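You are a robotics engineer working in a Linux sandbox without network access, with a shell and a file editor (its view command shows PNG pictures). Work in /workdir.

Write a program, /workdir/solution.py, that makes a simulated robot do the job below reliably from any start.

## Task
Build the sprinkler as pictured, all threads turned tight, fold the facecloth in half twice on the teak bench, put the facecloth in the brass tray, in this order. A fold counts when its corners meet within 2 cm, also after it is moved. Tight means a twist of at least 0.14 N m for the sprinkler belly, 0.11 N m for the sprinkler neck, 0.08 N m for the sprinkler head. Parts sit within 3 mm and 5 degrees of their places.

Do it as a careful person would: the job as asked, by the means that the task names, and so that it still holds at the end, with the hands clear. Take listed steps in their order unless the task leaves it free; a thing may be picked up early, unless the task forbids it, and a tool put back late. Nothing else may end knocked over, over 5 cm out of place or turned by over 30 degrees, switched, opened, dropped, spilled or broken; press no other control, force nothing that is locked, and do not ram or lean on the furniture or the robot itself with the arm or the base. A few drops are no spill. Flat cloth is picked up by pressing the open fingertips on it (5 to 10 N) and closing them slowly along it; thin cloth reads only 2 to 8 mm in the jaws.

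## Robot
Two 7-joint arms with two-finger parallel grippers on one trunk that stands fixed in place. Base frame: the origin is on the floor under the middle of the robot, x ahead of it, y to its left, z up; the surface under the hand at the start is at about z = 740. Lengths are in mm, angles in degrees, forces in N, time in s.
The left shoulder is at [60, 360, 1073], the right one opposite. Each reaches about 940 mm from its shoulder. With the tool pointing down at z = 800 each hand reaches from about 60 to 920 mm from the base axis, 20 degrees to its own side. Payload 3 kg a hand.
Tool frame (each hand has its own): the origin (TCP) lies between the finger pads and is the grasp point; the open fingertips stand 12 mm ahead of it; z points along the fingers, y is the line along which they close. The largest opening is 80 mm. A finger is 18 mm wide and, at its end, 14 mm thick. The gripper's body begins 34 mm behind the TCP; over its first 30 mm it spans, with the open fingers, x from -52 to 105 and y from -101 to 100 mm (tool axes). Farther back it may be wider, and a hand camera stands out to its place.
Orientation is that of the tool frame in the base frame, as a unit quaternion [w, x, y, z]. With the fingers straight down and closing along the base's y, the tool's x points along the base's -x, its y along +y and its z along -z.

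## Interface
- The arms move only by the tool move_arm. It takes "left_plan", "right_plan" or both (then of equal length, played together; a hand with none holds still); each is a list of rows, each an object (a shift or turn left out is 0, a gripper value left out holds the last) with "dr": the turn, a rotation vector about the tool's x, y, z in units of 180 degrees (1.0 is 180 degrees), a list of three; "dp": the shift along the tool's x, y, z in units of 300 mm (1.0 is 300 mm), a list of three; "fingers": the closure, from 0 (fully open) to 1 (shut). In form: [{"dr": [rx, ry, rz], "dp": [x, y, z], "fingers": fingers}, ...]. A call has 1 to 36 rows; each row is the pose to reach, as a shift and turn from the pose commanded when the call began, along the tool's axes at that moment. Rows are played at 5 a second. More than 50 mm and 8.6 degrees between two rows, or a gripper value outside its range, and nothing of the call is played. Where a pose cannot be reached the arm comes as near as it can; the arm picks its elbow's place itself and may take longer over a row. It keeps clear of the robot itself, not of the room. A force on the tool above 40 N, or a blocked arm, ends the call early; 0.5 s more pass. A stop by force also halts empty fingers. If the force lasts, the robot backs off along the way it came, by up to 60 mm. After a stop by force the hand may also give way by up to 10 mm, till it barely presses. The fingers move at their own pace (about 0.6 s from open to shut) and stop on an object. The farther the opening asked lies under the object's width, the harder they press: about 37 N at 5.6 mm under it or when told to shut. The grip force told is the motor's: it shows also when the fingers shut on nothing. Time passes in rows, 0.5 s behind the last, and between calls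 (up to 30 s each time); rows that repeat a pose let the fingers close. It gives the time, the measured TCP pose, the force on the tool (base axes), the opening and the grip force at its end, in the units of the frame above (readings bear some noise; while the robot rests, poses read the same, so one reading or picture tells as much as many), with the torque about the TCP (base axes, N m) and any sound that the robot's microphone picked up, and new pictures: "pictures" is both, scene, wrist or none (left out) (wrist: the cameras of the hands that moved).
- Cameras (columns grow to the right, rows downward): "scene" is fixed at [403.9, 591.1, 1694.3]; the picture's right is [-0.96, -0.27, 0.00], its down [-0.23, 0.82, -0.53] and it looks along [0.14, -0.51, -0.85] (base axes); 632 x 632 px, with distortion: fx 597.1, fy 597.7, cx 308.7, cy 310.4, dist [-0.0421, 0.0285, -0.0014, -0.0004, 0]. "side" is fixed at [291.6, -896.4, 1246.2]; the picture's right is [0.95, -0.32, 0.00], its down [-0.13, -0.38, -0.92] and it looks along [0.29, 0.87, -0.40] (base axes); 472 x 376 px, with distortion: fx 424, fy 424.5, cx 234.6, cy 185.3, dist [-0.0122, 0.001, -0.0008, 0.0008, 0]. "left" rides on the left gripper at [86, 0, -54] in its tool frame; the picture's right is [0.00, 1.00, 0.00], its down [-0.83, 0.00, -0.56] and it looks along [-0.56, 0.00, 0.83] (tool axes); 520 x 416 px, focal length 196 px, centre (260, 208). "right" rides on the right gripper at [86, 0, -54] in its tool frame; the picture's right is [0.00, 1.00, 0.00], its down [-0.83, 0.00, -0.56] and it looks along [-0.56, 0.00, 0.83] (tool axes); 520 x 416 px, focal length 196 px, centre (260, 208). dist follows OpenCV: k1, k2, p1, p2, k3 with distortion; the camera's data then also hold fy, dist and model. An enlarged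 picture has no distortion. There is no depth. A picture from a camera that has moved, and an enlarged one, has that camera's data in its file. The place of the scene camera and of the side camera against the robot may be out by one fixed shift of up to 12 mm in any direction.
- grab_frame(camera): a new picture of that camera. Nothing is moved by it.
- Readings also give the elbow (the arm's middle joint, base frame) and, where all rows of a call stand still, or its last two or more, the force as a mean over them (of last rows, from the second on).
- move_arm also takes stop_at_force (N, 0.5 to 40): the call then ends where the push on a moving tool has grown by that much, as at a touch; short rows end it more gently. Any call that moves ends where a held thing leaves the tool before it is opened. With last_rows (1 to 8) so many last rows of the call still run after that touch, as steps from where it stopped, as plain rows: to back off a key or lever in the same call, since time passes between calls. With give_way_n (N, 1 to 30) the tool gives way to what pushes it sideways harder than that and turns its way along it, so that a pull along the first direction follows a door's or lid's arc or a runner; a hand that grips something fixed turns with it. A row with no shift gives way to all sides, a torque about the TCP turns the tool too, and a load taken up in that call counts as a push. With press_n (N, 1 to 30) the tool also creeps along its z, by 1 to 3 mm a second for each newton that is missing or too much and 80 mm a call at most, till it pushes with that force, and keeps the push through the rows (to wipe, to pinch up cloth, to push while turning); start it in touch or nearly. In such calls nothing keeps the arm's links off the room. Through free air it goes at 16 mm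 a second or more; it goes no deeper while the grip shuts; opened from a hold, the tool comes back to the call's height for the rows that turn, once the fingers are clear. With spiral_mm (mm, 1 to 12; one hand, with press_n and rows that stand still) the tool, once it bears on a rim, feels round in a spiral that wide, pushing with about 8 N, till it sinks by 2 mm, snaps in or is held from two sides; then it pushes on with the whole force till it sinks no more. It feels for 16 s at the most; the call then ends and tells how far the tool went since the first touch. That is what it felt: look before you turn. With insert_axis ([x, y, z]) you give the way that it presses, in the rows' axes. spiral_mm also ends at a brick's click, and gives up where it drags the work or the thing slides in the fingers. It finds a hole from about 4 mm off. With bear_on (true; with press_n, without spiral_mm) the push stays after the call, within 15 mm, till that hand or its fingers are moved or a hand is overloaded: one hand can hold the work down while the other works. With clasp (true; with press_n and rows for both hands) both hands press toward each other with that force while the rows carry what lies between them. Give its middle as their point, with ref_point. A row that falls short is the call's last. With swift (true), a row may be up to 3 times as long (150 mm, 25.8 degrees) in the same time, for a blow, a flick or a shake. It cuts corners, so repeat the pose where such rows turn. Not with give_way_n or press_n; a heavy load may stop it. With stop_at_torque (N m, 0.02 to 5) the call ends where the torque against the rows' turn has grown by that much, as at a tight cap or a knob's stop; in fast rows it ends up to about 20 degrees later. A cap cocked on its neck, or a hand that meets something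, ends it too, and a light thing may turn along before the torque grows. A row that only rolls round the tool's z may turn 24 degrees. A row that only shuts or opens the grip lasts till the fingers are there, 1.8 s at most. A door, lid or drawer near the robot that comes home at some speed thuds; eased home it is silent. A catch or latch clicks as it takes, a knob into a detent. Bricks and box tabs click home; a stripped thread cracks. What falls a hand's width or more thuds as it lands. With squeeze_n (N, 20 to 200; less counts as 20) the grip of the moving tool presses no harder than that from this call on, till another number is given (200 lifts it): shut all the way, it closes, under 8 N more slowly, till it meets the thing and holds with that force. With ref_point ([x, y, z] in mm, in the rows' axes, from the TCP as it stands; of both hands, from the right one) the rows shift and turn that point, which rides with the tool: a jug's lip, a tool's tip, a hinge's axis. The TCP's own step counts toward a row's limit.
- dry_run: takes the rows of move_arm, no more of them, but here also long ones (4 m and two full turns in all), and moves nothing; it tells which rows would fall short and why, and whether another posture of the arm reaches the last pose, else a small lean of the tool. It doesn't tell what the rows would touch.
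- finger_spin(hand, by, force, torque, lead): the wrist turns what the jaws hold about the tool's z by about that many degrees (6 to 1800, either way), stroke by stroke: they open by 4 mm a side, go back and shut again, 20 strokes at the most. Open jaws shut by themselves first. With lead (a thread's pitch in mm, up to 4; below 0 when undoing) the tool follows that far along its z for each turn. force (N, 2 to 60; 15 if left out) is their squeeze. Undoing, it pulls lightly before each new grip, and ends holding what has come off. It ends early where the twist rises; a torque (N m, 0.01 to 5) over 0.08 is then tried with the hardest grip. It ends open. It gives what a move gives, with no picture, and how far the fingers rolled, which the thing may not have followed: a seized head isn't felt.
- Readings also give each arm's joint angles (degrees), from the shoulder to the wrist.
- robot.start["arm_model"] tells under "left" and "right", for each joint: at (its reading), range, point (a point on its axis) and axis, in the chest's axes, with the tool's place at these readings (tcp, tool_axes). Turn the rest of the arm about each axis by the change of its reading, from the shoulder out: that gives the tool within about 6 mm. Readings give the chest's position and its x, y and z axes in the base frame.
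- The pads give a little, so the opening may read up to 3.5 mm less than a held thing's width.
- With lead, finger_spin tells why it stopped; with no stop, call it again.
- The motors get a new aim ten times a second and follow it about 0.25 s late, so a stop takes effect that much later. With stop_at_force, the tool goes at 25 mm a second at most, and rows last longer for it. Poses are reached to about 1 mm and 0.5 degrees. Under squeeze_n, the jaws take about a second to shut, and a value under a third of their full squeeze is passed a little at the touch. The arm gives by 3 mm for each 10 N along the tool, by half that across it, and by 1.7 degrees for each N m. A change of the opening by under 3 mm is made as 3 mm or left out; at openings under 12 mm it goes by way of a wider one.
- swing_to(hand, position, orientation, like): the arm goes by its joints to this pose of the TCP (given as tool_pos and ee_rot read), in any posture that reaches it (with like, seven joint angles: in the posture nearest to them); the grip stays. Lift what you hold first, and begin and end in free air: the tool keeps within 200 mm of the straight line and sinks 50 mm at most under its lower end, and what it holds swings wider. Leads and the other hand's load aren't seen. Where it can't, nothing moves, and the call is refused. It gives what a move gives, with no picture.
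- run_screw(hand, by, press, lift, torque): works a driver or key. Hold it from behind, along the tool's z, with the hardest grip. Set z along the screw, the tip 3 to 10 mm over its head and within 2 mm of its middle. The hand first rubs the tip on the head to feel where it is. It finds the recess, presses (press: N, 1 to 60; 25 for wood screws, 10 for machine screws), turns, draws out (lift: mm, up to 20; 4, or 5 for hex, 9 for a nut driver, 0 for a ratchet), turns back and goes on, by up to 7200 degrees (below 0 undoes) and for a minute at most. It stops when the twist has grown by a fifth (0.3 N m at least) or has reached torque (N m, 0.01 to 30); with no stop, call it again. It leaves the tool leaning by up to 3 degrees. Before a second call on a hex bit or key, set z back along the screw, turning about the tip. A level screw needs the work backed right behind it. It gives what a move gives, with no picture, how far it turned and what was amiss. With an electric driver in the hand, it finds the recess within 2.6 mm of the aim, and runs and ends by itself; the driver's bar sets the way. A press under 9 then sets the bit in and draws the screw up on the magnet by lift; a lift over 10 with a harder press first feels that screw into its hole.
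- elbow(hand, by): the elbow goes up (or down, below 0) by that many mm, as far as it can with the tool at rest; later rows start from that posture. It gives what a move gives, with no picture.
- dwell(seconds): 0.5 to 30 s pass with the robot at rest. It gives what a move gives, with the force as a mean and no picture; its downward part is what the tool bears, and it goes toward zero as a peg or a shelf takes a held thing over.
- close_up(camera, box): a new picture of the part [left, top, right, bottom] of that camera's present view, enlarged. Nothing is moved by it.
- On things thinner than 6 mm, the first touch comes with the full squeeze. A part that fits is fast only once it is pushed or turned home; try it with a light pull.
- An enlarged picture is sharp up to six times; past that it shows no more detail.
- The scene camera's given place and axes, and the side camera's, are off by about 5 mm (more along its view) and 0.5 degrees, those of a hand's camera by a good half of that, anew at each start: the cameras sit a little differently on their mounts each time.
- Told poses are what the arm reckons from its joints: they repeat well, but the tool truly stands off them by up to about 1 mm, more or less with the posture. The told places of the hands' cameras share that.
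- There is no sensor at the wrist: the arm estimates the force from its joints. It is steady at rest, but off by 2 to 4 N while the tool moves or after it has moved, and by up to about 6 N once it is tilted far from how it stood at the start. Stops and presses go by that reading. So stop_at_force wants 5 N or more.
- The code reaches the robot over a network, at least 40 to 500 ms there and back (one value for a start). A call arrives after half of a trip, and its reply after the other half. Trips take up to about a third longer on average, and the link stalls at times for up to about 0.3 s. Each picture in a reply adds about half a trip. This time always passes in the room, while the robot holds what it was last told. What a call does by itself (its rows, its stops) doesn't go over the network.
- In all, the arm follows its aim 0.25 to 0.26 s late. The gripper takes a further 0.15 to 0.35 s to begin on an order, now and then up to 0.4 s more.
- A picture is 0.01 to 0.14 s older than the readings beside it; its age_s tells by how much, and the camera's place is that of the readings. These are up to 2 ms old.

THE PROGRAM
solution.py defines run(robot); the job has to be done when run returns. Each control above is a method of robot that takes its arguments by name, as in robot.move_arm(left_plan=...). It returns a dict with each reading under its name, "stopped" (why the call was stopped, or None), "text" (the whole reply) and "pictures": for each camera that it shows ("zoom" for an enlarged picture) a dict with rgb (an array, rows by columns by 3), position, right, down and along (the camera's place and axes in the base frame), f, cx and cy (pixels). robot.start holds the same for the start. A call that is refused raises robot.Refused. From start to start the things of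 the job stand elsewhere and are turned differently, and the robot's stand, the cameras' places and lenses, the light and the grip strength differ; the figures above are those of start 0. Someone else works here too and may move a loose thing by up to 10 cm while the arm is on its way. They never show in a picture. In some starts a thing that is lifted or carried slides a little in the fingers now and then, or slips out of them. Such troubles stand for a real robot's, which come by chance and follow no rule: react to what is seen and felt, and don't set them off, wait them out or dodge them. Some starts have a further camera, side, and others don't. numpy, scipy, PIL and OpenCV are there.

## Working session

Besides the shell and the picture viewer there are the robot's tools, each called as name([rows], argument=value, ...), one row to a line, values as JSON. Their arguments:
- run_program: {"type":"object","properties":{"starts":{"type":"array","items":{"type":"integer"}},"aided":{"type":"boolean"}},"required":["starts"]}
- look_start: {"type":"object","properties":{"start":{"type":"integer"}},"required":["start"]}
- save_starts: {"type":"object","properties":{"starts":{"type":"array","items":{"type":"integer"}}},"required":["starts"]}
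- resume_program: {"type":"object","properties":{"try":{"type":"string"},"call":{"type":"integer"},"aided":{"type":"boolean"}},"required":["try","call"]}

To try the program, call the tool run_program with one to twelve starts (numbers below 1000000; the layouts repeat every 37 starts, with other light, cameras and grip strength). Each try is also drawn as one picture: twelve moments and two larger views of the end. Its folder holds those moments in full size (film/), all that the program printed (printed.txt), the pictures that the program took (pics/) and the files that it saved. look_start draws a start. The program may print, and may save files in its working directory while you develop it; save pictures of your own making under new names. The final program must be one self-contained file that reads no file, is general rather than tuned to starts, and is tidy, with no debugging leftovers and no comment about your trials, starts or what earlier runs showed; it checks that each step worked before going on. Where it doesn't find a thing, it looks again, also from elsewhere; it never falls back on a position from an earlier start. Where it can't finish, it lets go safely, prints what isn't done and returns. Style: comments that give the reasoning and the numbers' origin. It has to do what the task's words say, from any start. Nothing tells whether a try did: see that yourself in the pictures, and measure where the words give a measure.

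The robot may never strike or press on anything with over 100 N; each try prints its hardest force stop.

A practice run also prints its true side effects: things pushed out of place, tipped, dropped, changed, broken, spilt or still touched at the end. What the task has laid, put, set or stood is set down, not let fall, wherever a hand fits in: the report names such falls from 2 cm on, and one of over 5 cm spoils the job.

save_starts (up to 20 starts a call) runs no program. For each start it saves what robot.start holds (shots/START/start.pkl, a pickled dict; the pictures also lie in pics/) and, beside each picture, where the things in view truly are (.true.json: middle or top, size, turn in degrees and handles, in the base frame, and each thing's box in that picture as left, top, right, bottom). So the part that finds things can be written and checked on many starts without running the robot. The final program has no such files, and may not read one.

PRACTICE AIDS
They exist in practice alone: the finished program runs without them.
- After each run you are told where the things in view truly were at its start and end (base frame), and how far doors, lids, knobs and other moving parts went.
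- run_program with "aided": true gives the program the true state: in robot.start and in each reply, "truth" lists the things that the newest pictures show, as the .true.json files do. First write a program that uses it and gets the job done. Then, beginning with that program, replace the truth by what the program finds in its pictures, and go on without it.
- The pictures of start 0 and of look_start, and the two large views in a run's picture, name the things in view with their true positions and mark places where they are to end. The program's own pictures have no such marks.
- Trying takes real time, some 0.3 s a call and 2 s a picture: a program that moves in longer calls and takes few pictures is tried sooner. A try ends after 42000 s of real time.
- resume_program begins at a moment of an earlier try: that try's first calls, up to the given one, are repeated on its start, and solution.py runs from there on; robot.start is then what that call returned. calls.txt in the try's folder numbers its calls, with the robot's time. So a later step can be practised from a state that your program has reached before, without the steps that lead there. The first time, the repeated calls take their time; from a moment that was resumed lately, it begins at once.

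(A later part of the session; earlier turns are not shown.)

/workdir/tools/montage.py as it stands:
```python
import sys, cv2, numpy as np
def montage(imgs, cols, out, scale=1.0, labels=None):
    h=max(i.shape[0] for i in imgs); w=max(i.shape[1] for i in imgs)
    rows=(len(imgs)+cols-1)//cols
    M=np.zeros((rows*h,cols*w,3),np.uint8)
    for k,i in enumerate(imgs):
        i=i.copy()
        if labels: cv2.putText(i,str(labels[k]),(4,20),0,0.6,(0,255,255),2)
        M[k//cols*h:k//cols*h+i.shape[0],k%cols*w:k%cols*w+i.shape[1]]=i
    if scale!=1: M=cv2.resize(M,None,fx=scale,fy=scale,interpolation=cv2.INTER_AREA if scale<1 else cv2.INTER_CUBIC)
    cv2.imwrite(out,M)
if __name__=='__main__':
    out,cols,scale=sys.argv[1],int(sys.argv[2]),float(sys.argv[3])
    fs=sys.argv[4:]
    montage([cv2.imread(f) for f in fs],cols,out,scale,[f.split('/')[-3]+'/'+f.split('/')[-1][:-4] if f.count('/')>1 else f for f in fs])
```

```bash
cd /workdir && for d in runs/065_*; do echo == $d; grep -E " corners |PRINT|DONE|Refused|refused" $d/log.txt | cut -c1-170 | sed 's/ pad \[.*\] / /; s/open.*top/top/' ; done
```

```text
== runs/065_start0
  74 #28 PRINT Facecloth: it did not hang by a corner
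 155 #55 PRINT Facecloth: it did not hang by a corner
 449 #163   corners [[7 9 0] [-4 2 10] [-4 2 10] [-3 1 10] [-8 -23 41]] 35.2 -17.7 0
 449 #163    T corners [[2 4 23] [-4 4 15] [6 2 8] [7 5 3]] max 11 top 36
 520 #199   corners [[-5 6 14] [-5 6 14] [3 0 14] [-13 -27 42]] 33.4 17.1 4
 520 #199    T corners [[2 4 23] [-5 6 17] [5 3 13] [5 1 7]] max 11 top 44
 523 #201 DONE
 721 #267 PRINT Facecloth: its halves fell the wrong way round
1061 #391   corners [[10 9 0] [-5 1 10] [-5 0 10] [-4 0 10] [1 -18 44]] 28.7 -19.8 0
1061 #391    T corners [[-5 2 14] [7 3 29] [8 9 3] [8 -3 8]] max 14 top 39
1133 #427   corners [[-5 3 14] [-5 3 14] [12 -3 14] [-3 -21 46]] 23.8 16 4
1133 #427    T corners [[-4 3 16] [5 6 25] [5 0 7] [9 -4 10]] max 15 top 34
1136 #429 DONE
== runs/065_start11
 266 #114   corners [[10 8 0] [-3 -3 10] [-3 -3 10] [-2 -5 10] [6 9 27]] 17.9 -17.4 0
 266 #114    T corners [[5 7 25] [-2 -3 16] [6 1 8] [11 7 3]] max 16 top 38
 332 #150   corners [[-4 -3 14] [-4 -3 14] [-3 -4 14] [-5 -23 45]] 19.8 6.6 4
 332 #150    T corners [[4 6 28] [-3 -2 20] [-4 3 10] [7 -2 7]] max 12 top 35
 335 #152 DONE
 509 #211 PRINT Facecloth: its halves fell the wrong way round
 619 #251 PRINT Facecloth: stopped in row 5 (right hand): the held thing left the tool; the commanded pose is now the measured one
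 732 #292 PRINT Facecloth: it did not hang by a corner
1050 #418   corners [[9 7 0] [-6 -1 10] [-5 -3 10] [-5 -4 10] [7 11 28]] 18.5 -17.1 0
1050 #418    T corners [[9 -1 8] [10 3 3] [4 5 24] [-4 -3 13]] max 16 top 41
1117 #454   corners [[-3 -3 14] [-2 -3 14] [-2 -4 14] [-13 -28 42]] 26.6 6.4 4
1117 #454    T corners [[2 -0 12] [9 -6 7] [2 7 24] [-2 -3 18]] max 15 top 45
1119 #456 DONE
== runs/065_start17
 214 #94 PRINT Facecloth: its layers did not match
 246 #109 PRINT Facecloth: stopped in row 3 (right hand): the held thing left the tool; the commanded pose is now the measured one
 356 #151 PRINT Facecloth: it did not hang by a corner
 475 #197 PRINT Facecloth: it did not hang by a corner
 579 #237 PRINT Facecloth: its halves fell the wrong way round
 826 #338   corners [[11 11 0] [-2 6 10] [-2 6 10] [8 1 10] [10 9 36]] 13.8 -22.8 0
 826 #338    T corners [[0 6 14] [9 6 32] [6 9 3] [6 4 10]] max 9 top 36
 887 #374   corners [[-9 11 14] [-8 11 14] [1 1 14] [6 11 31]] 15.1 6.9 4
 887 #374    T corners [[5 6 19] [2 6 25] [1 -1 7] [-8 10 13]] max 14 top 42
 889 #376 DONE
1032 #433 PRINT Facecloth: its halves fell the wrong way round
1282 #538   corners [[12 10 0] [-5 2 10] [-5 2 10] [-4 -0 10] [9 9 35]] 18.7 -18.9 0
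1282 #538    T corners [[-2 2 17] [8 6 30] [8 7 3] [7 -0 8]] max 11 top 36
1342 #574   corners [[-6 6 14] [-5 6 14] [3 -0 14] [3 8 29]] 11.1 5.2 4
1342 #574    T corners [[3 1 20] [4 6 25] [4 -1 7] [-5 5 10]] max 11 top 38
1344 #576 DONE
== runs/065_start19
 222 #95 PRINT Facecloth: swing_to was refused (it found no way there; nothing moved)
 253 #110 PRINT Facecloth: stopped in row 3 (right hand): the held thing left the tool; the commanded pose is now the measured one
 370 #158 PRINT Facecloth: it did not hang by a corner
 674 #283   corners [[9 12 0] [-5 2 10] [-5 2 10] [4 -2 10] [-4 -21 42]] 36.1 -21.7 0
 674 #283    T corners [[-3 3 16] [6 4 30] [10 8 3] [10 3 9]] max 13 top 37
 737 #319   corners [[-6 4 14] [-6 4 14] [1 -1 14] [15 10 34]] 21.9 4.1 4
 737 #319    T corners [[-5 5 16] [2 3 25] [6 2 7] [5 1 13]] max 12 top 36
 740 #321 DONE
 880 #378 PRINT Facecloth: its halves fell the wrong way round
1231 #528   corners [[11 10 0] [-6 2 10] [-6 2 10] [8 -4 10] [-3 -21 43]] 33.7 -17.5 0
1231 #528    T corners [[-3 3 17] [7 5 30] [10 5 3] [8 -4 8]] max 13 top 38
1294 #564   corners [[-6 2 14] [-6 1 14] [5 -6 14] [10 11 32]] 18.4 -1.9 4
1294 #564    T corners [[-4 2 17] [5 4 27] [12 -3 7] [5 -5 11]] max 17 top 31
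1296 #566 DONE
== runs/065_start2
 348 #129   corners [[8 9 0] [-6 4 10] [-6 4 10] [6 -3 10] [18 28 39]] 34.8 -20 0
 348 #129    T corners [[-5 4 14] [6 2 27] [7 5 3] [6 -1 8]] max 13 top 34
 427 #165   corners [[-5 1 14] [-5 1 14] [-3 0 14] [-48 -48 30]] 65.1 17.9 4
 427 #165    T corners [[-5 1 17] [-0 4 26] [3 4 7] [-1 -1 12]] max 8 top 34
 430 #167 DONE
 601 #226 PRINT Facecloth: its halves fell the wrong way round
 904 #331   corners [[9 8 0] [1 -2 10] [1 -2 10] [3 -4 10] [13 21 35]] 26.8 -19.6 0
 904 #331    T corners [[-2 18 12] [2 1 26] [11 5 3] [11 1 8]] max 22 top 34
 979 #367   corners [[-1 -0 14] [-1 -0 14] [2 -2 14] [-48 -48 30]] 67.5 19.1 4
 979 #367    T corners [[-6 23 14] [-1 2 22] [6 -1 7] [5 2 13]] max 27 top 41
 983 #369 DONE
1107 #413 PRINT Facecloth: it did not hang by a corner
== runs/065_start21
 284 #110   corners [[8 8 0] [-3 -3 10] [-3 -3 10] [-1 -4 10] [2 3 26]] 15 -17.4 0
 284 #110    T corners [[3 3 25] [-3 -1 14] [3 3 8] [9 7 3]] max 14 top 34
 356 #146   corners [[-1 9 14] [4 -1 14] [4 -1 14] [7 -15 50]] 24.9 1.4 4
 356 #146    T corners [[6 3 24] [3 1 16] [-2 7 8] [9 1 7]] max 13 top 47
 358 #148 DONE
 555 #213 PRINT Facecloth: its halves fell the wrong way round
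 669 #253 PRINT Facecloth: its halves fell the wrong way round
 801 #298 PRINT Facecloth: it did not hang by a corner
1071 #399   corners [[13 4 0] [-7 -2 10] [-7 -2 10] [-6 -3 10] [1 -15 44]] 22.5 -17 0
1071 #399    T corners [[10 -4 8] [12 2 3] [6 4 25] [-7 -2 12]] max 20 top 39
1143 #435   corners [[-5 -0 14] [-4 -1 14] [-4 -1 14] [-6 -23 45]] 22.6 2 4
1143 #435    T corners [[-6 -2 9] [7 -5 7] [5 7 26] [-5 0 17]] max 14 top 41
1146 #437 DONE
== runs/065_start23
 241 #112   corners [[8 8 0] [-4 -4 10] [-4 -4 10] [-3 -5 10] [5 9 24]] 16.8 -18.9 0
 241 #112    T corners [[5 7 22] [-3 -3 14] [5 -3 8] [8 2 3]] max 13 top 38
 302 #148   corners [[-0 -1 14] [-0 -2 14] [7 -5 14] [-48 -48 30]] 69.7 2.5 4
 302 #148    T corners [[3 7 25] [1 -1 14] [2 -4 8] [14 -8 7]] max 19 top 42
 304 #150 DONE
 471 #215 PRINT Facecloth: its halves fell the wrong way round
 752 #338   corners [[10 11 0] [-2 6 10] [2 -1 10] [4 -3 10] [8 8 32]] 14.9 -19 0
 752 #338    T corners [[-1 7 17] [5 3 28] [8 3 3] [7 -0 8]] max 11 top 36
 811 #374   corners [[-2 2 14] [-2 2 14] [4 -3 14] [-48 -48 30]] 68 8.2 4
 811 #374    T corners [[-1 6 20] [4 3 28] [3 -4 7] [-2 2 11]] max 11 top 41
 813 #376 DONE
 945 #433 PRINT Facecloth: its halves fell the wrong way round
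1170 #536   corners [[9 9 0] [-2 4 10] [-2 4 10] [5 -2 10] [8 6 33]] 12.4 -21.2 0
1170 #536    T corners [[-2 6 16] [7 3 32] [7 5 3] [8 3 10]] max 10 top 39
1230 #572   corners [[-8 8 14] [-8 8 14] [2 -1 14] [-48 -48 30]] 68.7 6.1 4
1230 #572    T corners [[-2 7 20] [3 3 31] [1 -2 7] [-8 7 11]] max 13 top 43
1233 #574 DONE
== runs/065_start30
 264 #117   corners [[13 7 0] [-5 -2 10] [-5 -2 10] [-4 -3 10] [10 4 25]] 19.9 -17.6 0
 264 #117    T corners [[9 4 22] [-4 -1 15] [11 -2 8] [12 9 3]] max 19 top 37
 326 #153   corners [[-6 0 14] [-6 0 14] [-4 -1 14] [14 10 32]] 22.6 3.2 4
 326 #153    T corners [[4 5 26] [-6 2 18] [-4 3 11] [3 2 7]] max 10 top 33
 328 #155 DONE
 435 #196 PRINT Facecloth: it did not hang by a corner
 504 #221 PRINT Facecloth: it did not hang by a corner
 739 #315 PRINT Facecloth: its edge did not stay straight
1028 #438   corners [[9 6 0] [-6 -2 10] [-6 -2 10] [-5 -2 10] [7 5 24]] 16.6 -16.8 0
1028 #438    T corners [[10 0 8] [9 6 3] [4 3 21] [-5 -1 13]] max 16 top 41
1091 #474   corners [[-5 -2 14] [-5 -2 14] [-4 -3 14] [0 9 27]] 12.6 2.3 4
1091 #474    T corners [[-2 5 12] [1 1 7] [1 7 25] [-5 -1 18]] max 10 top 45
1094 #476 DONE
1390 #598   corners [[6 16 0] [-4 3 10] [-4 3 10] [-2 1 10] [8 7 32]] 16.5 -21.1 0
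1390 #598    T corners [[-2 4 15] [5 7 30] [8 17 3] [6 5 5]] max 16 top 34
1452 #634   corners [[-2 4 14] [-2 3 14] [2 1 14] [6 21 31]] 20.4 5.3 4
1452 #634    T corners [[-2 5 13] [1 5 21] [4 24 7] [1 6 7]] max 20 top 41
1454 #636 DONE
== runs/065_start32
 303 #130   corners [[9 10 0] [-4 3 10] [-4 3 10] [4 -2 10] [7 5 32]] 14.7 -20 0
 303 #130    T corners [[-4 4 17] [4 4 31] [8 8 3] [5 -0 8]] max 13 top 36
 368 #166   corners [[-12 4 14] [-11 3 14] [5 -6 14] [2 13 27]] 19.3 -2.3 4
 368 #166    T corners [[5 -4 17] [-3 6 22] [-13 2 7] [9 -4 10]] max 23 top 36
 370 #168 DONE
 485 #210 PRINT Facecloth: it did not hang by a corner
 794 #338   corners [[6 9 0] [-4 -4 10] [-4 -4 10] [-2 -5 10] [9 7 33]] 16.6 -19.2 0
 794 #338    T corners [[-3 -3 14] [6 6 32] [7 6 3] [3 -3 6]] max 14 top 37
 857 #374   corners [[-5 1 14] [-4 -0 14] [-4 -1 14] [10 11 31]] 18.3 -7.8 4
 857 #374    T corners [[-5 1 18] [6 4 26] [8 0 7] [-3 -0 9]] max 13 top 34
 859 #376 DONE
1005 #434 PRINT Facecloth: its halves fell the wrong way round
1298 #542 PRINT Facecloth: its layers did not match
== runs/065_start35
 254 #104   corners [[10 9 0] [-4 4 10] [-4 4 10] [5 -1 10] [-4 -23 42]] 34.3 -17.4 0
 254 #104    T corners [[5 4 25] [-4 6 13] [6 4 8] [8 6 3]] max 12 top 33
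 320 #140   corners [[-4 7 14] [1 1 14] [1 1 14] [-48 -48 30]] 69.8 11.5 4
 320 #140    T corners [[1 4 23] [-5 8 17] [-1 9 11] [7 1 7]] max 13 top 46
 324 #142 DONE
 504 #213 PRINT Facecloth: it hung in a tangle
 804 #333   corners [[13 6 0] [3 -3 10] [4 -4 10] [5 -6 10] [-11 -27 39]] 40.5 -18 0
 804 #333    T corners [[10 5 3] [5 -1 6] [4 -2 17] [4 12 30]] max 14 top 43
 870 #369   corners [[-7 -4 14] [-7 -4 14] [-6 -6 14] [-48 -48 30]] 59.4 9 4
 870 #369    T corners [[4 -5 7] [-8 -4 11] [-0 -2 20] [3 7 26]] max 16 top 37
 874 #371 DONE
1032 #428 PRINT Facecloth: its halves fell the wrong way round
1322 #533   corners [[10 9 0] [1 3 10] [3 -0 10] [4 -1 10] [-6 -24 41]] 36.7 -17.4 0
1322 #533    T corners [[8 10 3] [1 4 6] [2 4 15] [4 4 25]] max 9 top 37
1388 #569   corners [[-7 6 14] [-7 6 14] [4 -1 14] [-48 -48 30]] 70.1 11.6 4
1388 #569    T corners [[2 4 7] [-8 6 11] [0 5 18] [5 4 27]] max 13 top 42
1392 #571 DONE
== runs/065_start5
 326 #135   corners [[13 12 0] [-3 3 10] [-3 3 10] [-2 2 10] [11 11 35]] 18.4 -19.2 0
 326 #135    T corners [[-0 4 16] [9 8 29] [11 9 3] [8 1 8]] max 13 top 37
 389 #171   corners [[-3 3 14] [-3 3 14] [8 -1 14] [12 18 36]] 21.4 4.3 4
 389 #171    T corners [[-1 3 17] [7 7 26] [10 -0 7] [8 -1 13]] max 12 top 33
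 391 #173 DONE
 495 #217 PRINT Facecloth: it did not hang by a corner
 573 #242 PRINT Facecloth: it did not hang by a corner
 953 #396   corners [[12 12 0] [-2 1 10] [-1 1 10] [-1 1 10] [11 9 36]] 17.6 -19.4 0
 953 #396    T corners [[0 3 15] [9 8 31] [11 11 3] [8 2 8]] max 13 top 39
1015 #432   corners [[-4 1 14] [-4 1 14] [-2 0 14] [13 20 37]] 25.4 6.3 4
1015 #432    T corners [[-2 1 16] [6 6 26] [9 0 7] [-1 1 10]] max 11 top 35
1019 #434 DONE
1153 #490 PRINT Facecloth: its halves fell the wrong way round
== runs/065_start8
 273 #109   corners [[15 3 0] [-3 -1 10] [-3 -1 10] [-2 -3 10] [10 -2 48]] 18.9 -16.8 0
 273 #109    T corners [[11 4 25] [-4 0 12] [10 -2 7] [13 6 3]] max 17 top 37
 334 #147   corners [[-4 2 14] [-4 2 14] [-3 1 14] [18 6 33]] 22.8 2.2 4
 334 #147    T corners [[16 2 28] [-5 3 16] [-1 4 10] [8 -1 7]] max 21 top 36
 337 #149 DONE
 438 #192 PRINT Facecloth: it did not hang by a corner
 585 #245 PRINT Facecloth: it did not hang by a corner
 730 #303 PRINT Facecloth: its halves fell the wrong way round
 801 #330 PRINT Facecloth: no corner trailed
1045 #431 PRINT Facecloth: its upper layer lay askew
1170 #480 PRINT Facecloth: stopped in row 13 (right hand): the held thing left the tool; the commanded pose is now the measured one
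```

```bash
cd /workdir && cat tools/p.py; cat tools/env.py; grep -n "close_up" runs/065_start0/calls.txt | sed -n 1,3p; ls runs/065_start0/pics | head; sed -n 155,166p runs/065_start0/calls.txt | cut -c1-150
```

```text
# p.py cols w h run:call[~k0~k1][,call...] ...  newest picture at or before that call (k0..k1 = neighbours) -> v/a.png
import pickle,glob,os,cv2,numpy as np,sys
cols,W,H=map(int,sys.argv[1:4]); ims=[]
for a in sys.argv[4:]:
    run,rest=a.split(':'); d=glob.glob(f'/workdir/runs/{run}')[0]; sh=pickle.load(open(d+'/shots.pkl','rb'))
    fs=sorted([f for f in glob.glob(d+'/pics/*.png') if not os.path.basename(f).startswith('000_')],key=lambda f:int(os.path.basename(f).split('_')[0]))[-len(sh):]
    for t in rest.split(','):
        call,*k=map(int,t.split('~')); i0=([j for j,s in enumerate(sh) if s[0]<=call] or [0])[-1]
        for i in range(i0+(k[0] if k else 0),i0+(k[1] if k else 0)+1):
            c=np.zeros((H,W,3),np.uint8)
            if 0<=i<len(fs):
                im=cv2.imread(fs[i]); s=min(W/im.shape[1],H/im.shape[0]); r=cv2.resize(im,None,fx=s,fy=s,interpolation=cv2.INTER_AREA if s<1 else cv2.INTER_CUBIC)[:H,:W]; c[:r.shape[0],:r.shape[1]]=r
                cv2.putText(c,f'{os.path.basename(d).replace("start","")} #{sh[i][0]}',(3,12),0,0.42,(0,255,255),1)
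            ims.append(c)
while len(ims)%cols: ims.append(ims[0]*0)
cv2.imwrite('/workdir/v/a.png',np.vstack([np.hstack(ims[i:i+cols]) for i in range(0,len(ims),cols)]))
import glob
for _f in sorted(glob.glob('/workdir/src/*.py')): exec(compile(open(_f).read(),_f,'exec'))
import pickle, json, sys, time
sys.path.insert(0,'/workdir/tools')
from montage import montage
SH={s.name:s for s in (FOOT,BELLY,THIMBLE,NECK,COLLAR,HEAD)}
def shots(run,mount=None):
    out=[]
    for rec in pickle.load(open(f'/workdir/runs/{run}/shots.pkl','rb')):
        tag,p,png,T=rec[:4]
        p=dict(p,rgb=cv2.imdecode(png,1)); out.append((tag,p,T,rec[4] if len(rec)>4 else 80))
    return out
def filepic(n):
    p=json.load(open(n+'.json')); p['rgb']=cv2.imread(n+'.png')[:,:,::-1].copy(); return p
def overlay(view,parts,S=1,crop=None,col=(255,0,255)):
    im=cv2.resize(view.rgb[:,:,::-1],None,fx=S,fy=S,interpolation=cv2.INTER_CUBIC)
    fr=cv2.resize(view.free,None,fx=S,fy=S,interpolation=cv2.INTER_NEAREST); im[fr==0]=im[fr==0]*0.6+np.array([80,0,0])
    for p in parts:
        for q in (view.project(p.edges(view.place)[0])+0.5)*S-0.5:
            if np.abs(q).max()<1e4: cv2.circle(im,tuple((q*4).round().astype(int).tolist()),4 if S>1 else 2,col,-1,cv2.LINE_AA,2)
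    if crop:
        c=((view.project(parts[0].centre)+0.5)*S); r=parts[0].shape.reach*1.25*view.scale(parts[0].centre)*S
        M=np.array([[1,0,r-c[0]],[0,1,r-c[1]]])*crop/(2*r); im=cv2.warpAffine(im,M,(crop,crop),flags=cv2.INTER_AREA)
    return im
import os
exec(open('/workdir/dev.py').read().split("def log(")[0])
def log(*a): print(*map(fmt,a))
class _S: truth={}
SPY=_S()
def pics(run):
    d=sorted(glob.glob(f'/workdir/runs/{run}*'))[0] if not run.startswith('/') else run; out={}
    fs=sorted([f for f in glob.glob(d+'/pics/*.png') if not os.path.basename(f).startswith('000_')],key=lambda f:int(os.path.basename(f).split('_')[0]))
    for f,(n,p,T,w) in zip(fs,pickle.load(open(d+'/shots.pkl','rb'))): out[n]=(dict(p,rgb=cv2.imread(f)[:,:,::-1].copy()),T,w)
    return out
def mosaic(P,ns,m):
    ps=[P[n][0] for n in ns]; rgb=np.vstack([np.hstack([ps[0]['rgb'],ps[1]['rgb']]),np.hstack([ps[2]['rgb'],ps[3]['rgb']])])
    return View({**ps[0],'rgb':rgb},m,80)
def mount_of(run):
    import re
    l=[x for x in open(glob.glob(f'/workdir/runs/{run}*')[0]+'/log.txt') if 'mount' in x and 'right' not in x][-1]
    a,b=re.findall(r'\[([^\]]*)\]',l)[:2]; f=lambda s:[float(x) if x not in('-','') else 0 for x in s.split(' ')]
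    return np.r_[f(a),np.radians(f(b))]

def survey_views(run,k=0):
    P=pics(run); N=list(P); m=mount_of(run); i=[j for j,n in enumerate(N) if P[n][0]['f']<200 and P[n][0]['position'][1]>-100][2*k]
    SPY.truth=P[N[i+13]][1]
    return [View(P[N[i+j]][0],m,80) for j in (0,1)],[mosaic(P,N[i+2+4*j:i+6+4*j],m) for j in range(4 if k else 3)]
2:2 3.5 s close_up
4:4 6.3 s close_up
9:9 14.3 s close_up
000_left.json
000_left.png
000_right.json
000_right.png
000_scene.json
000_scene.png
000_side.json
000_side.png
002_zoom.json
002_zoom.png
155 440.0 s move_arm
156 441.8 s move_arm
157 442.1 s close_up
158 444.2 s move_arm
159 444.5 s close_up
160 446.5 s move_arm
161 446.9 s close_up
162 449.0 s move_arm
163 449.4 s close_up
164 451.8 s move_arm
165 452.1 s grab_frame
166 456.1 s move_arm
```

```bash
cd /workdir && cat dev.py src/20_view.py
```

```text
# ---- dev hooks
import builtins, pickle, time
SPY=None
def fmt(a):
    if isinstance(a,Part):
        t=SPY.truth.get(a.shape.name) if SPY else None
        e=' err%s/%d'%(fmt(a.at(SH0[a.shape.name].height/2)-t['centre']),t['tilt']) if t else ''
        return '%s%s t%.0f az%.0f%s'%(a.shape.name,fmt(a.centre.round()),a.tilt,bearing(a.axis),e)
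    if isinstance(a,(np.ndarray,list,tuple)): return '['+' '.join(fmt(x) for x in a)+']'
    if isinstance(a,(float,np.floating)): return ('%.2f'%a if abs(a)<1 else '%.1f'%a).rstrip('0').rstrip('.')
    return str(a)
SH0={s.name:s for s in (FOOT,BELLY,THIMBLE,NECK,COLLAR,HEAD)}
def log(*a):
    with open('log.txt','a') as f: builtins.print('%4.0f'%(SPY.t if SPY else 0),'#%d'%(SPY.n if SPY else 0),*map(fmt,a),file=f)
def print(*a):
    log('PRINT',*a); builtins.print(*a)
def extra(r):
    std=('time_s','left_','right_','chest','left joints','right joints','stops so far','head pan','hardest press')
    return [l[:200] for l in r['text'].split('\n') if not l.startswith(std)]
class Spy:
    def __init__(s,robot):
        global SPY; SPY=s
        s.robot=robot; s.start=robot.start; s.Refused=robot.Refused; s.truth={}; s.shots=[]; s.moves=[]; s.tag=''; s.t=0; s.n=0; s.w=80; s.note(robot.start)
    def note(s,r):
        s.t=r.get('time_s') or s.t; s.w={h:r.get(h+'_grip_width') for h in HANDS} if r.get('left_grip_width') is not None else s.w
        for t in r.get('truth') or []: s.truth[t['name'].split()[-1] if t['name']!='towel tray' else 'towel']=t
    def __getattr__(s,name):
        f=getattr(s.robot,name)
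        def call(**kw):
            r=f(**kw); s.note(r); s.n+=1
            if name in('grab_frame','close_up'):
                for p in r['pictures'].values():
                    s.shots.append((s.n,{k:v for k,v in p.items() if k!='rgb'},dict(s.truth),s.w.get(kw['camera'],80)))
            elif name!='dry_run':
                s.moves.append((s.n,name,kw,{k:v for k,v in r.items() if k not in('pictures','truth')}))
                e=[x for x in extra(r) if 'changed by as much' not in x and x.strip()]
                if e: log('   !',e)
            return r
        return call
    def dump(s): pickle.dump(s.shots,open('shots.pkl','wb')); pickle.dump(({k:v for k,v in s.start.items() if k!='pictures'},s.moves),open('moves.pkl','wb'))
def guarded(f):
    def run(robot):
        R=Spy(robot)
        try: f(R)
        except Exception:
            import traceback; log(traceback.format_exc())
        finally: R.dump()
    return run
def true_room(A,T):
    L=Layout.__new__(Layout); b=T['board']; t=T['tray']; l=T['leaflet']; B=T['bench']['top']
    L.board=Oblong(b['centre'],b['yaw']+90,BOARD_SIZE); L.tray=Oblong(t['centre'],t['yaw']+90,TRAY_SIZE)
    L.leaflet=Oblong(np.array(l['centre'])-83*heading(l['yaw']+90),l['yaw']+90,(30,420)); L.front=B[0]-399; L.wall=B[1]+650
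    room=Room(L,A.chain); room.parts['foot']=stack_at(np.array(T['foot']['centre']),5)
    return room
def true_corners(tag='',camera='scene'):
    SPY.truth.pop('facecloth',None)
    for c in (camera,'right','left'):
        SPY.grab_frame(camera=c)
        if 'facecloth' in SPY.truth: break
    t=SPY.truth['facecloth']; C=np.array(t['own_corners'],float)
    if tag: log(tag,C.round(),'open',t['lies_open'],'top',t['top_z'])
    return C
HEAPS=np.array([[704,-246,515,-354],[684,-247,483,-332],[725,-187,582,-333],[737,-280,624,-464],[649,-425,464,-555],[651,-269,481,-411],[630,-316,434,-398],[771,-332,567,-401],[662,-291,469,-396],[814,-305,614,-367],[679,-233,563,-405],[587,-252,380,-331],[612,-318,495,-483],[701,-219,527,-353],[646,-187,477,-335],[635,-211,490,-341],[603,-316,468,-459],[609,-222,429,-343],[666,-256,469,-328],[687,-291,504,-419],[729,-224,544,-341],[755,-194,563,-284],[718,-334,538,-450],[616,-169,452,-315],[733,-302,622,-501],[670,-261,484,-370],[592,-218,425,-359],[631,-246,483,-403],[731,-375,546,-491],[688,-211,517,-330],[621,-198,430,-288],[665,-201,556,-398],[627,-328,454,-451],[684,-203,540,-345],[735,-326,571,-472],[774,-217,584,-333],[764,-239,589,-365]])
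def layout_index(C): return int(norm(HEAPS-np.r_[C[1][:2],C[3][:2]]).argmin())


# ---------------------------------------------------------------- pictures
# The hands' cameras as the task gives them: place and axes in the tool frame, size and lens.
CAMERA_PLACE = np.array([86.0, 0.0, -54.0])
CAMERA_AXES = np.array([[0, 1, 0], [-0.8267, 0, -0.5626], [-0.5626, 0, 0.8267]]).T
CAMERA_SIZE = np.array([520.0, 416.0])
CAMERA_F = 196.0


def hand_blocks(opening):
    """The hand as boxes in the tool frame, each by its lowest and its highest corner.

    Finger tips and body are the task's figures; the rest was measured from pictures.
    """
    blocks = [((-33, -101, -100), (33, 101, -34)),  # body
              ((-52, -45, -100), (98, 45, -45)), ((0, -45, -100), (105, 45, -57)),  # the camera
              ((-86, -24, -158), (0, 24, -105))]  # the handle on the wrist
    for side in (-1, 1):
        for wide, thick, back, front in ((9, 14, -12, 12), (11, 27, -34, -10)):
            y = sorted((side * opening / 2, side * (opening / 2 + thick)))
            blocks.append(((-wide, y[0], back), (wide, y[1], front)))
    return np.array(blocks, float)


def sample(image, pixels):
    """The image at fractional pixels, given in an array of any shape."""
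    flat = pixels.reshape(-1, 2).astype(np.float32)
    rows = -(-len(flat) // 4096)  # cv2.remap takes no side over 32767
    grid = np.resize(flat, (rows, min(len(flat), 4096), 2))
    values = cv2.remap(image, grid, None, cv2.INTER_LINEAR, borderMode=cv2.BORDER_REPLICATE)
    depth = image.shape[2:]
    return values.reshape(-1, *depth)[:len(flat)].reshape(pixels.shape[:-1] + depth)


class View:
    """A picture of a hand's camera with its geometry. Pixel centres lie on whole numbers."""

    def __init__(self, picture, mount, opening):
        self.rgb = picture['rgb']
        self.told_place = np.array(picture['position'], float)
        self.told_axes = np.array([picture['right'], picture['down'], picture['along']], float).T
        self.f = picture['f']
        self.centre = np.array([picture['cx'], picture['cy']]) - 0.5
        self.remount(mount)
        smooth = cv2.GaussianBlur(self.rgb.astype(np.float32), (0, 0), 0.9)
        # Brightness counts less than hue for edges: polished metal is full of highlights.
        self.lab = cv2.cvtColor(smooth / 255, cv2.COLOR_RGB2Lab) * np.float32([0.7, 1, 1])
        # Ratios of the channels do not change with the light's strength; 8 tames dark grain.
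        red, green, blue = np.log(smooth + 8).transpose(2, 0, 1)
        self.hue = np.dstack([red - green, blue - green])
        self.light = green
        self.free = self.past_the_hand(opening)

    def past_the_hand(self, opening):
        """1 where the picture shows the room and 0 where the hand's own fingers or body are."""
        free = np.ones(self.rgb.shape[:2], np.uint8)
        blocks = hand_blocks(opening) + np.array([-2.5, 2.5])[:, None]
        for block in np.delete(blocks, [1, 2, 3], axis=0):
            local = (np.array(list(itertools.product(*block.T))) - CAMERA_PLACE) @ CAMERA_AXES
            pixels = self.centre + self.f * local[:, :2] / np.maximum(local[:, 2:], 5.0)
            cv2.fillConvexPoly(free, cv2.convexHull(pixels.astype(np.int32)), 0)
        free[[0, -1]] = free[:, [0, -1]] = 0
        return free

    def remount(self, mount):
        """Corrects the told pose by a shift (mm) and a turn (radians) in the camera's axes."""
        self.place = self.told_place + self.told_axes @ mount[:3]
        self.axes = self.told_axes @ Rotation.from_rotvec(mount[3:]).as_matrix()

    def project(self, points):
        local = (points - self.place) @ self.axes
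        return self.centre + self.f * local[..., :2] / np.maximum(local[..., 2:], 1.0)

    def rays(self, pixels):
        flat = (pixels - self.centre) / self.f
        return unit(flat @ self.axes[:, :2].T + self.axes[:, 2])

    def on_level(self, pixels, z):
        rays = self.rays(pixels)
        return self.place + rays * (z - self.place[2]) / np.minimum(rays[..., 2:], -1e-3)

    def shows(self, pixels):
        return sample(self.free, pixels) > 0

    def scale(self, point):
        """Pixels to the mm at that point."""
        return self.f / ((point - self.place) @ self.axes[:, 2])


class Eyes:
    """Takes pictures with the hands' cameras."""

    def __init__(self, arms):
        self.arms = arms
        self.mount = {hand: np.zeros(6) for hand in HANDS}

    def whole(self, hand):
        picture = self.arms.robot.grab_frame(camera=hand)['pictures'][hand]
        return View(picture, self.mount[hand], self.arms.width(hand))

    def closer(self, hand, points, tiles=1):
        """An enlarged picture that holds these points, put together from tiles by tiles."""
        pose = self.arms.pose(hand)
        local = ((points - pose[:3]) @ axes_of(pose) - CAMERA_PLACE) @ CAMERA_AXES
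        pixels = CAMERA_SIZE / 2 + CAMERA_F * local[:, :2] / np.maximum(local[:, 2:], 1.0)
        # Past six times a picture shows no more. Sizes of 10 by 8 keep the tiles on whole pixels.
        share = np.clip((np.ptp(pixels, axis=0) / CAMERA_SIZE).max(), 1 / 6, 1)
        tile = np.array([10, 8]) * min(np.ceil(share * 52 / tiles), 52 // tiles)
        corner = (pixels.min(0) + pixels.max(0) - tile * tiles) / 2
        corner = np.clip(corner, 0, CAMERA_SIZE - tile * tiles).round()
        pictures = [[self.arms.robot.close_up(
            camera=hand, box=[*map(float, corner + tile * (i, j)), *map(float, corner + tile * (i + 1, j + 1))]
        )['pictures']['zoom'] for i in range(tiles)] for j in range(tiles)]
        rgb = np.vstack([np.hstack([picture['rgb'] for picture in row]) for row in pictures])
        return View({**pictures[0][0], 'rgb': rgb}, self.mount[hand], self.arms.width(hand))
```

```bash
cd /workdir && python3 tools/p.py 6 312 250 065_start0:163~-2~0,199~-2~0 065_start2:129~-2~0,165~-2~0 065_start35:104~-2~0,140~-2~0 065_start23:112~-2~0,148~-2~0
```

```text
(no output)
```

View /workdir/v/a.png

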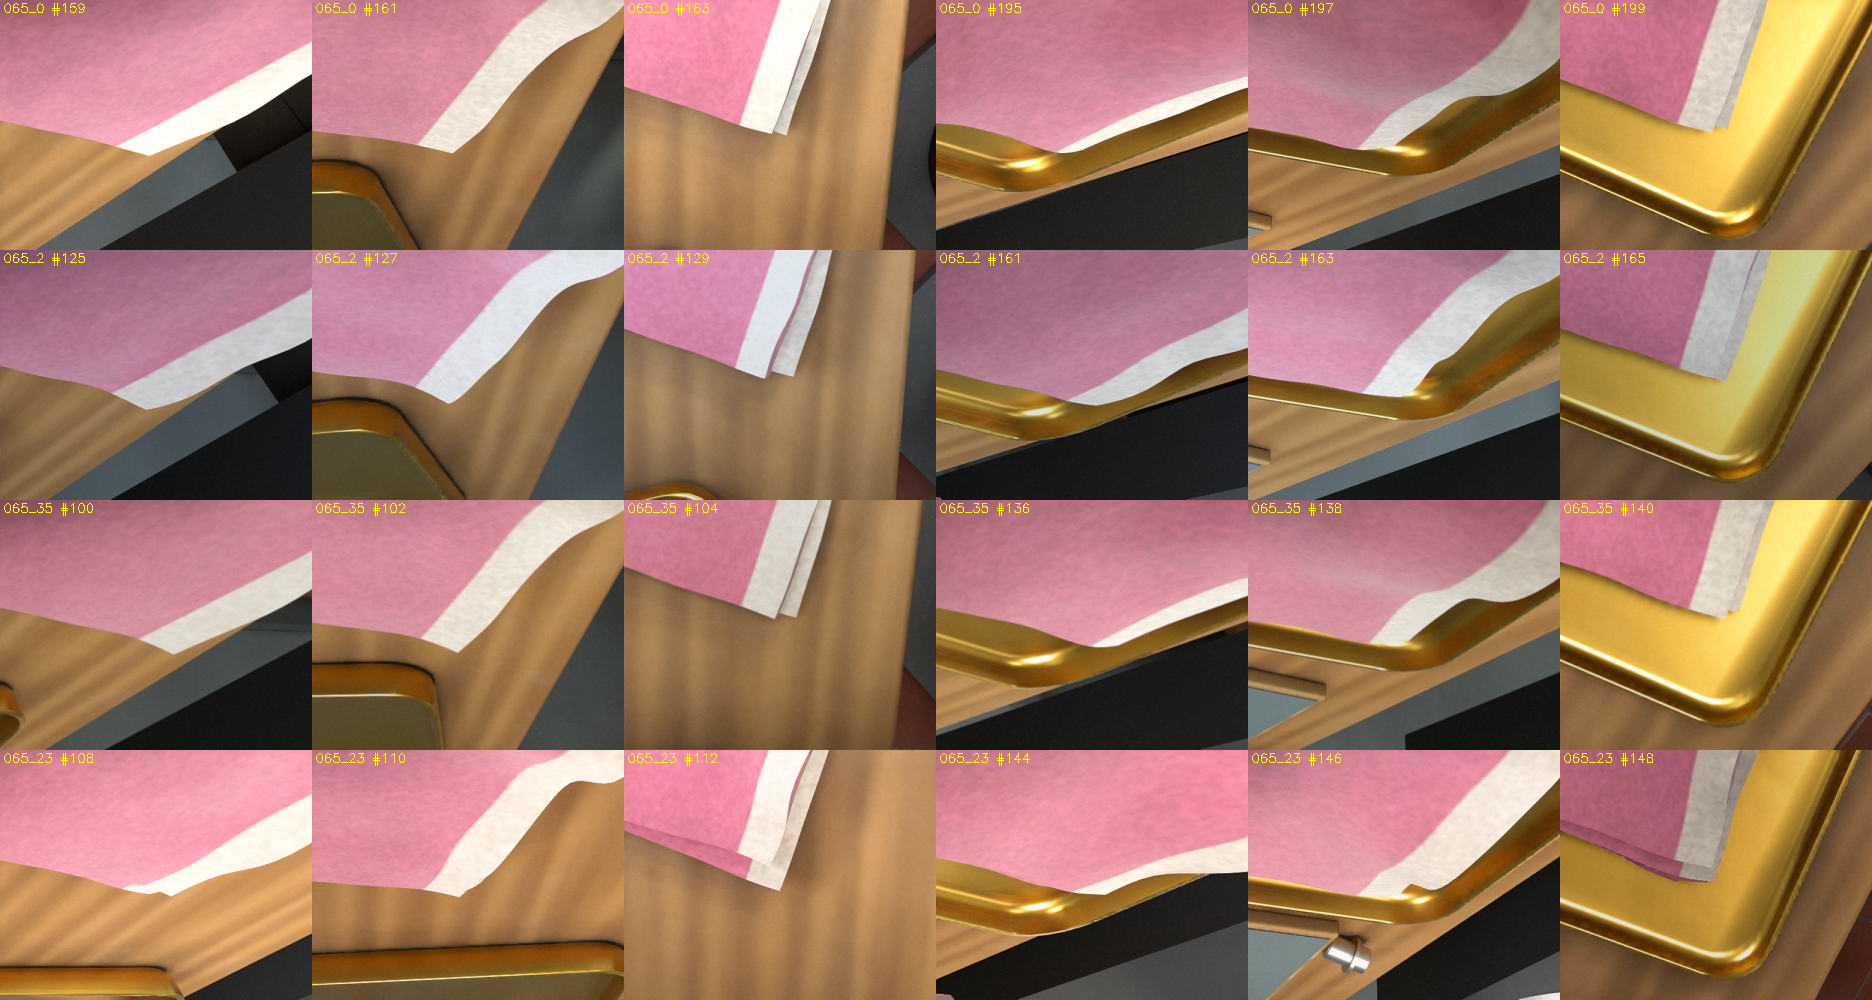

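```bash
cd /workdir && cat tools/f15.py; cat tools/f5.py
```

```text
import sys; sys.path.insert(0,'tools')
from f5 import *
rng=np.random.default_rng(0)
F=np.array([np.r_[(c['P'][2]-c['P'][2][0])[1:,:2].ravel(),(c['P'][-1]-c['P'][-1][0])[1:,:2].ravel()] for c in ALL if len(c['P'])>=4])
print(F.mean(0).round(1),F.std(0).round(1),(F[:,6:]-F[:,:6]).std(0).round(1))
N=4000
G=rng.multivariate_normal(F.mean(0)*0,np.cov(F.T),N)*np.sqrt(6/rng.chisquare(8,N))[:,None]+F.mean(0)
def mk(g,z): return np.c_[np.vstack([[0,0],g.reshape(3,2)]),z]
SB=[mk(g[:6],[0,5,11,rng.normal(23,3)]) for g in G]; S=[mk(g[6:],[0,4,9,rng.normal(17.5,2)]) for g in G]
def tip(Q,t,z,ang):
    p=Q[:,:2]-np.outer(Q[:,2]-z,t); return p[(p@[np.cos(np.radians(ang)),np.sin(np.radians(ang))]).argmin()]+rng.normal(0,1,2)
def est(Q,mode,T=2):
    pts=[]
    if 't' in mode: pts.append([tip(Q,(0,T),18,70)[0],tip(Q,(T,0),18,20)[1]])
    if 'i' in mode: pts.append(tip(Q,(1.3,1.3),17.5 if Q[1,2]==4 else 23,45))
    if 'O' in mode: pts.append(Q[:,:2].min(0))
    if 'v' in mode: pts+=[tip(Q,(0,0),0,a) for a in (15,45,75)]
    if 'l' in mode: pts.append(tip(Q,(-0.2,-1.3),0,70))
    if 'f' in mode: pts.append(tip(Q,(-1.3,0),0,20))
    if 'n' in mode: pts+=[tip(Q,(0.6,0.6),10,a) for a in (15,75)]
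    return pdist(pts).max()
true=np.array([pdist(Q[:,:2]).max() for Q in S]); tb=np.array([pdist(Q[:,:2]).max() for Q in SB]); bad=(true>20)|(tb>20); print((true>20).mean(),(tb>20).mean(),bad.mean())
for mode in ('n','iO','iv','ivO','tO','tv','tvO','tvl','tvf','tvlf','ivlf','ivl'):
    e=np.array([est(Q,mode) for Q in S]); eb=np.array([est(Q,mode) for Q in SB]); m=np.maximum(e,eb)
    print('%4s'%mode,' '.join('| <%.1f: acc %.2f bad %.3f %.3f'%(th,(m<th).mean(),(true[m<th]>20).mean(),bad[m<th].mean()) for th in np.percentile(m,[45,60,75])))
# f5.py RUN...: per cycle, layers relative to the bottom one after fold 1, fold 2 and the carry
import sys,glob,re,numpy as np
from scipy.spatial.distance import pdist
def arr(s): return np.array([float(x) if x not in('-','') else 0 for x in re.sub(r'[\[\]]','',s).split(' ')])
f=lambda v:'(%3.0f,%3.0f)'%tuple(v[:2])
ALL=[]
for run in sys.argv[1:]:
  for d in sorted(glob.glob(f'/workdir/runs/{run}_start*')):
    order=None; cur=None; var=''
    for l in open(d+'/log.txt'):
        m=re.match(r'\s*(\d+) #(\d+)\s+(.*)',l)
        if not m: continue
        n,t=m[2],m[3]
        if t.startswith('VARIANT'): var=t.split()[1]
        if t.startswith('T tail'):
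            C=arr(re.search(r'\[\[.*\]\]',t)[0]).reshape(4,3); low=np.argsort(C[:,2])[:2]; a,b=low[np.argsort(C[low,0])]; order=[a,a^1,b^1,b]; cur=dict(tag=f'{d.split("start")[1]}#{n}',g=var+('A' if a in(0,3) else 'B'),P=[],w=[],O=[],end='')
        elif t.startswith('piece') and cur: cur['O'].append(arr(re.search(r'\[\[.*?\]\]',t)[0]).reshape(4,2))
        elif t.startswith('pinched right') and ' q6 ' in t and cur: cur['w'].append(t.split()[t.split().index('w')+1])
        elif t.startswith('T piece') and cur:
            if not cur['P']: ALL.append(cur)
            cur['P'].append(arr(re.search(r'\[\[.*\]\]',t)[0]).reshape(4,3)[order])
        elif cur and t.startswith(('DONE','PRINT')): cur['end']=t.replace('PRINT Facecloth: ','')[:18]; cur=None
if __name__=='__main__':
  for c in sorted(ALL,key=lambda c:c['g']):
    P=c['P']; s=f"{c['g']} {c['tag']:7s} {f(P[0][1]-P[0][0])}{f(P[0][2]-P[0][3])}"
    for k in (2,3,4):
        if len(P)>k or (k==2 and len(P)==2): Q=P[min(k,len(P)-1)]; s+=' |'+''.join(f(q-Q[0]) for q in Q[1:])+' %2.0f'%pdist(Q[:,:2]).max()
    print(s,*c['w'],c['end'])
```

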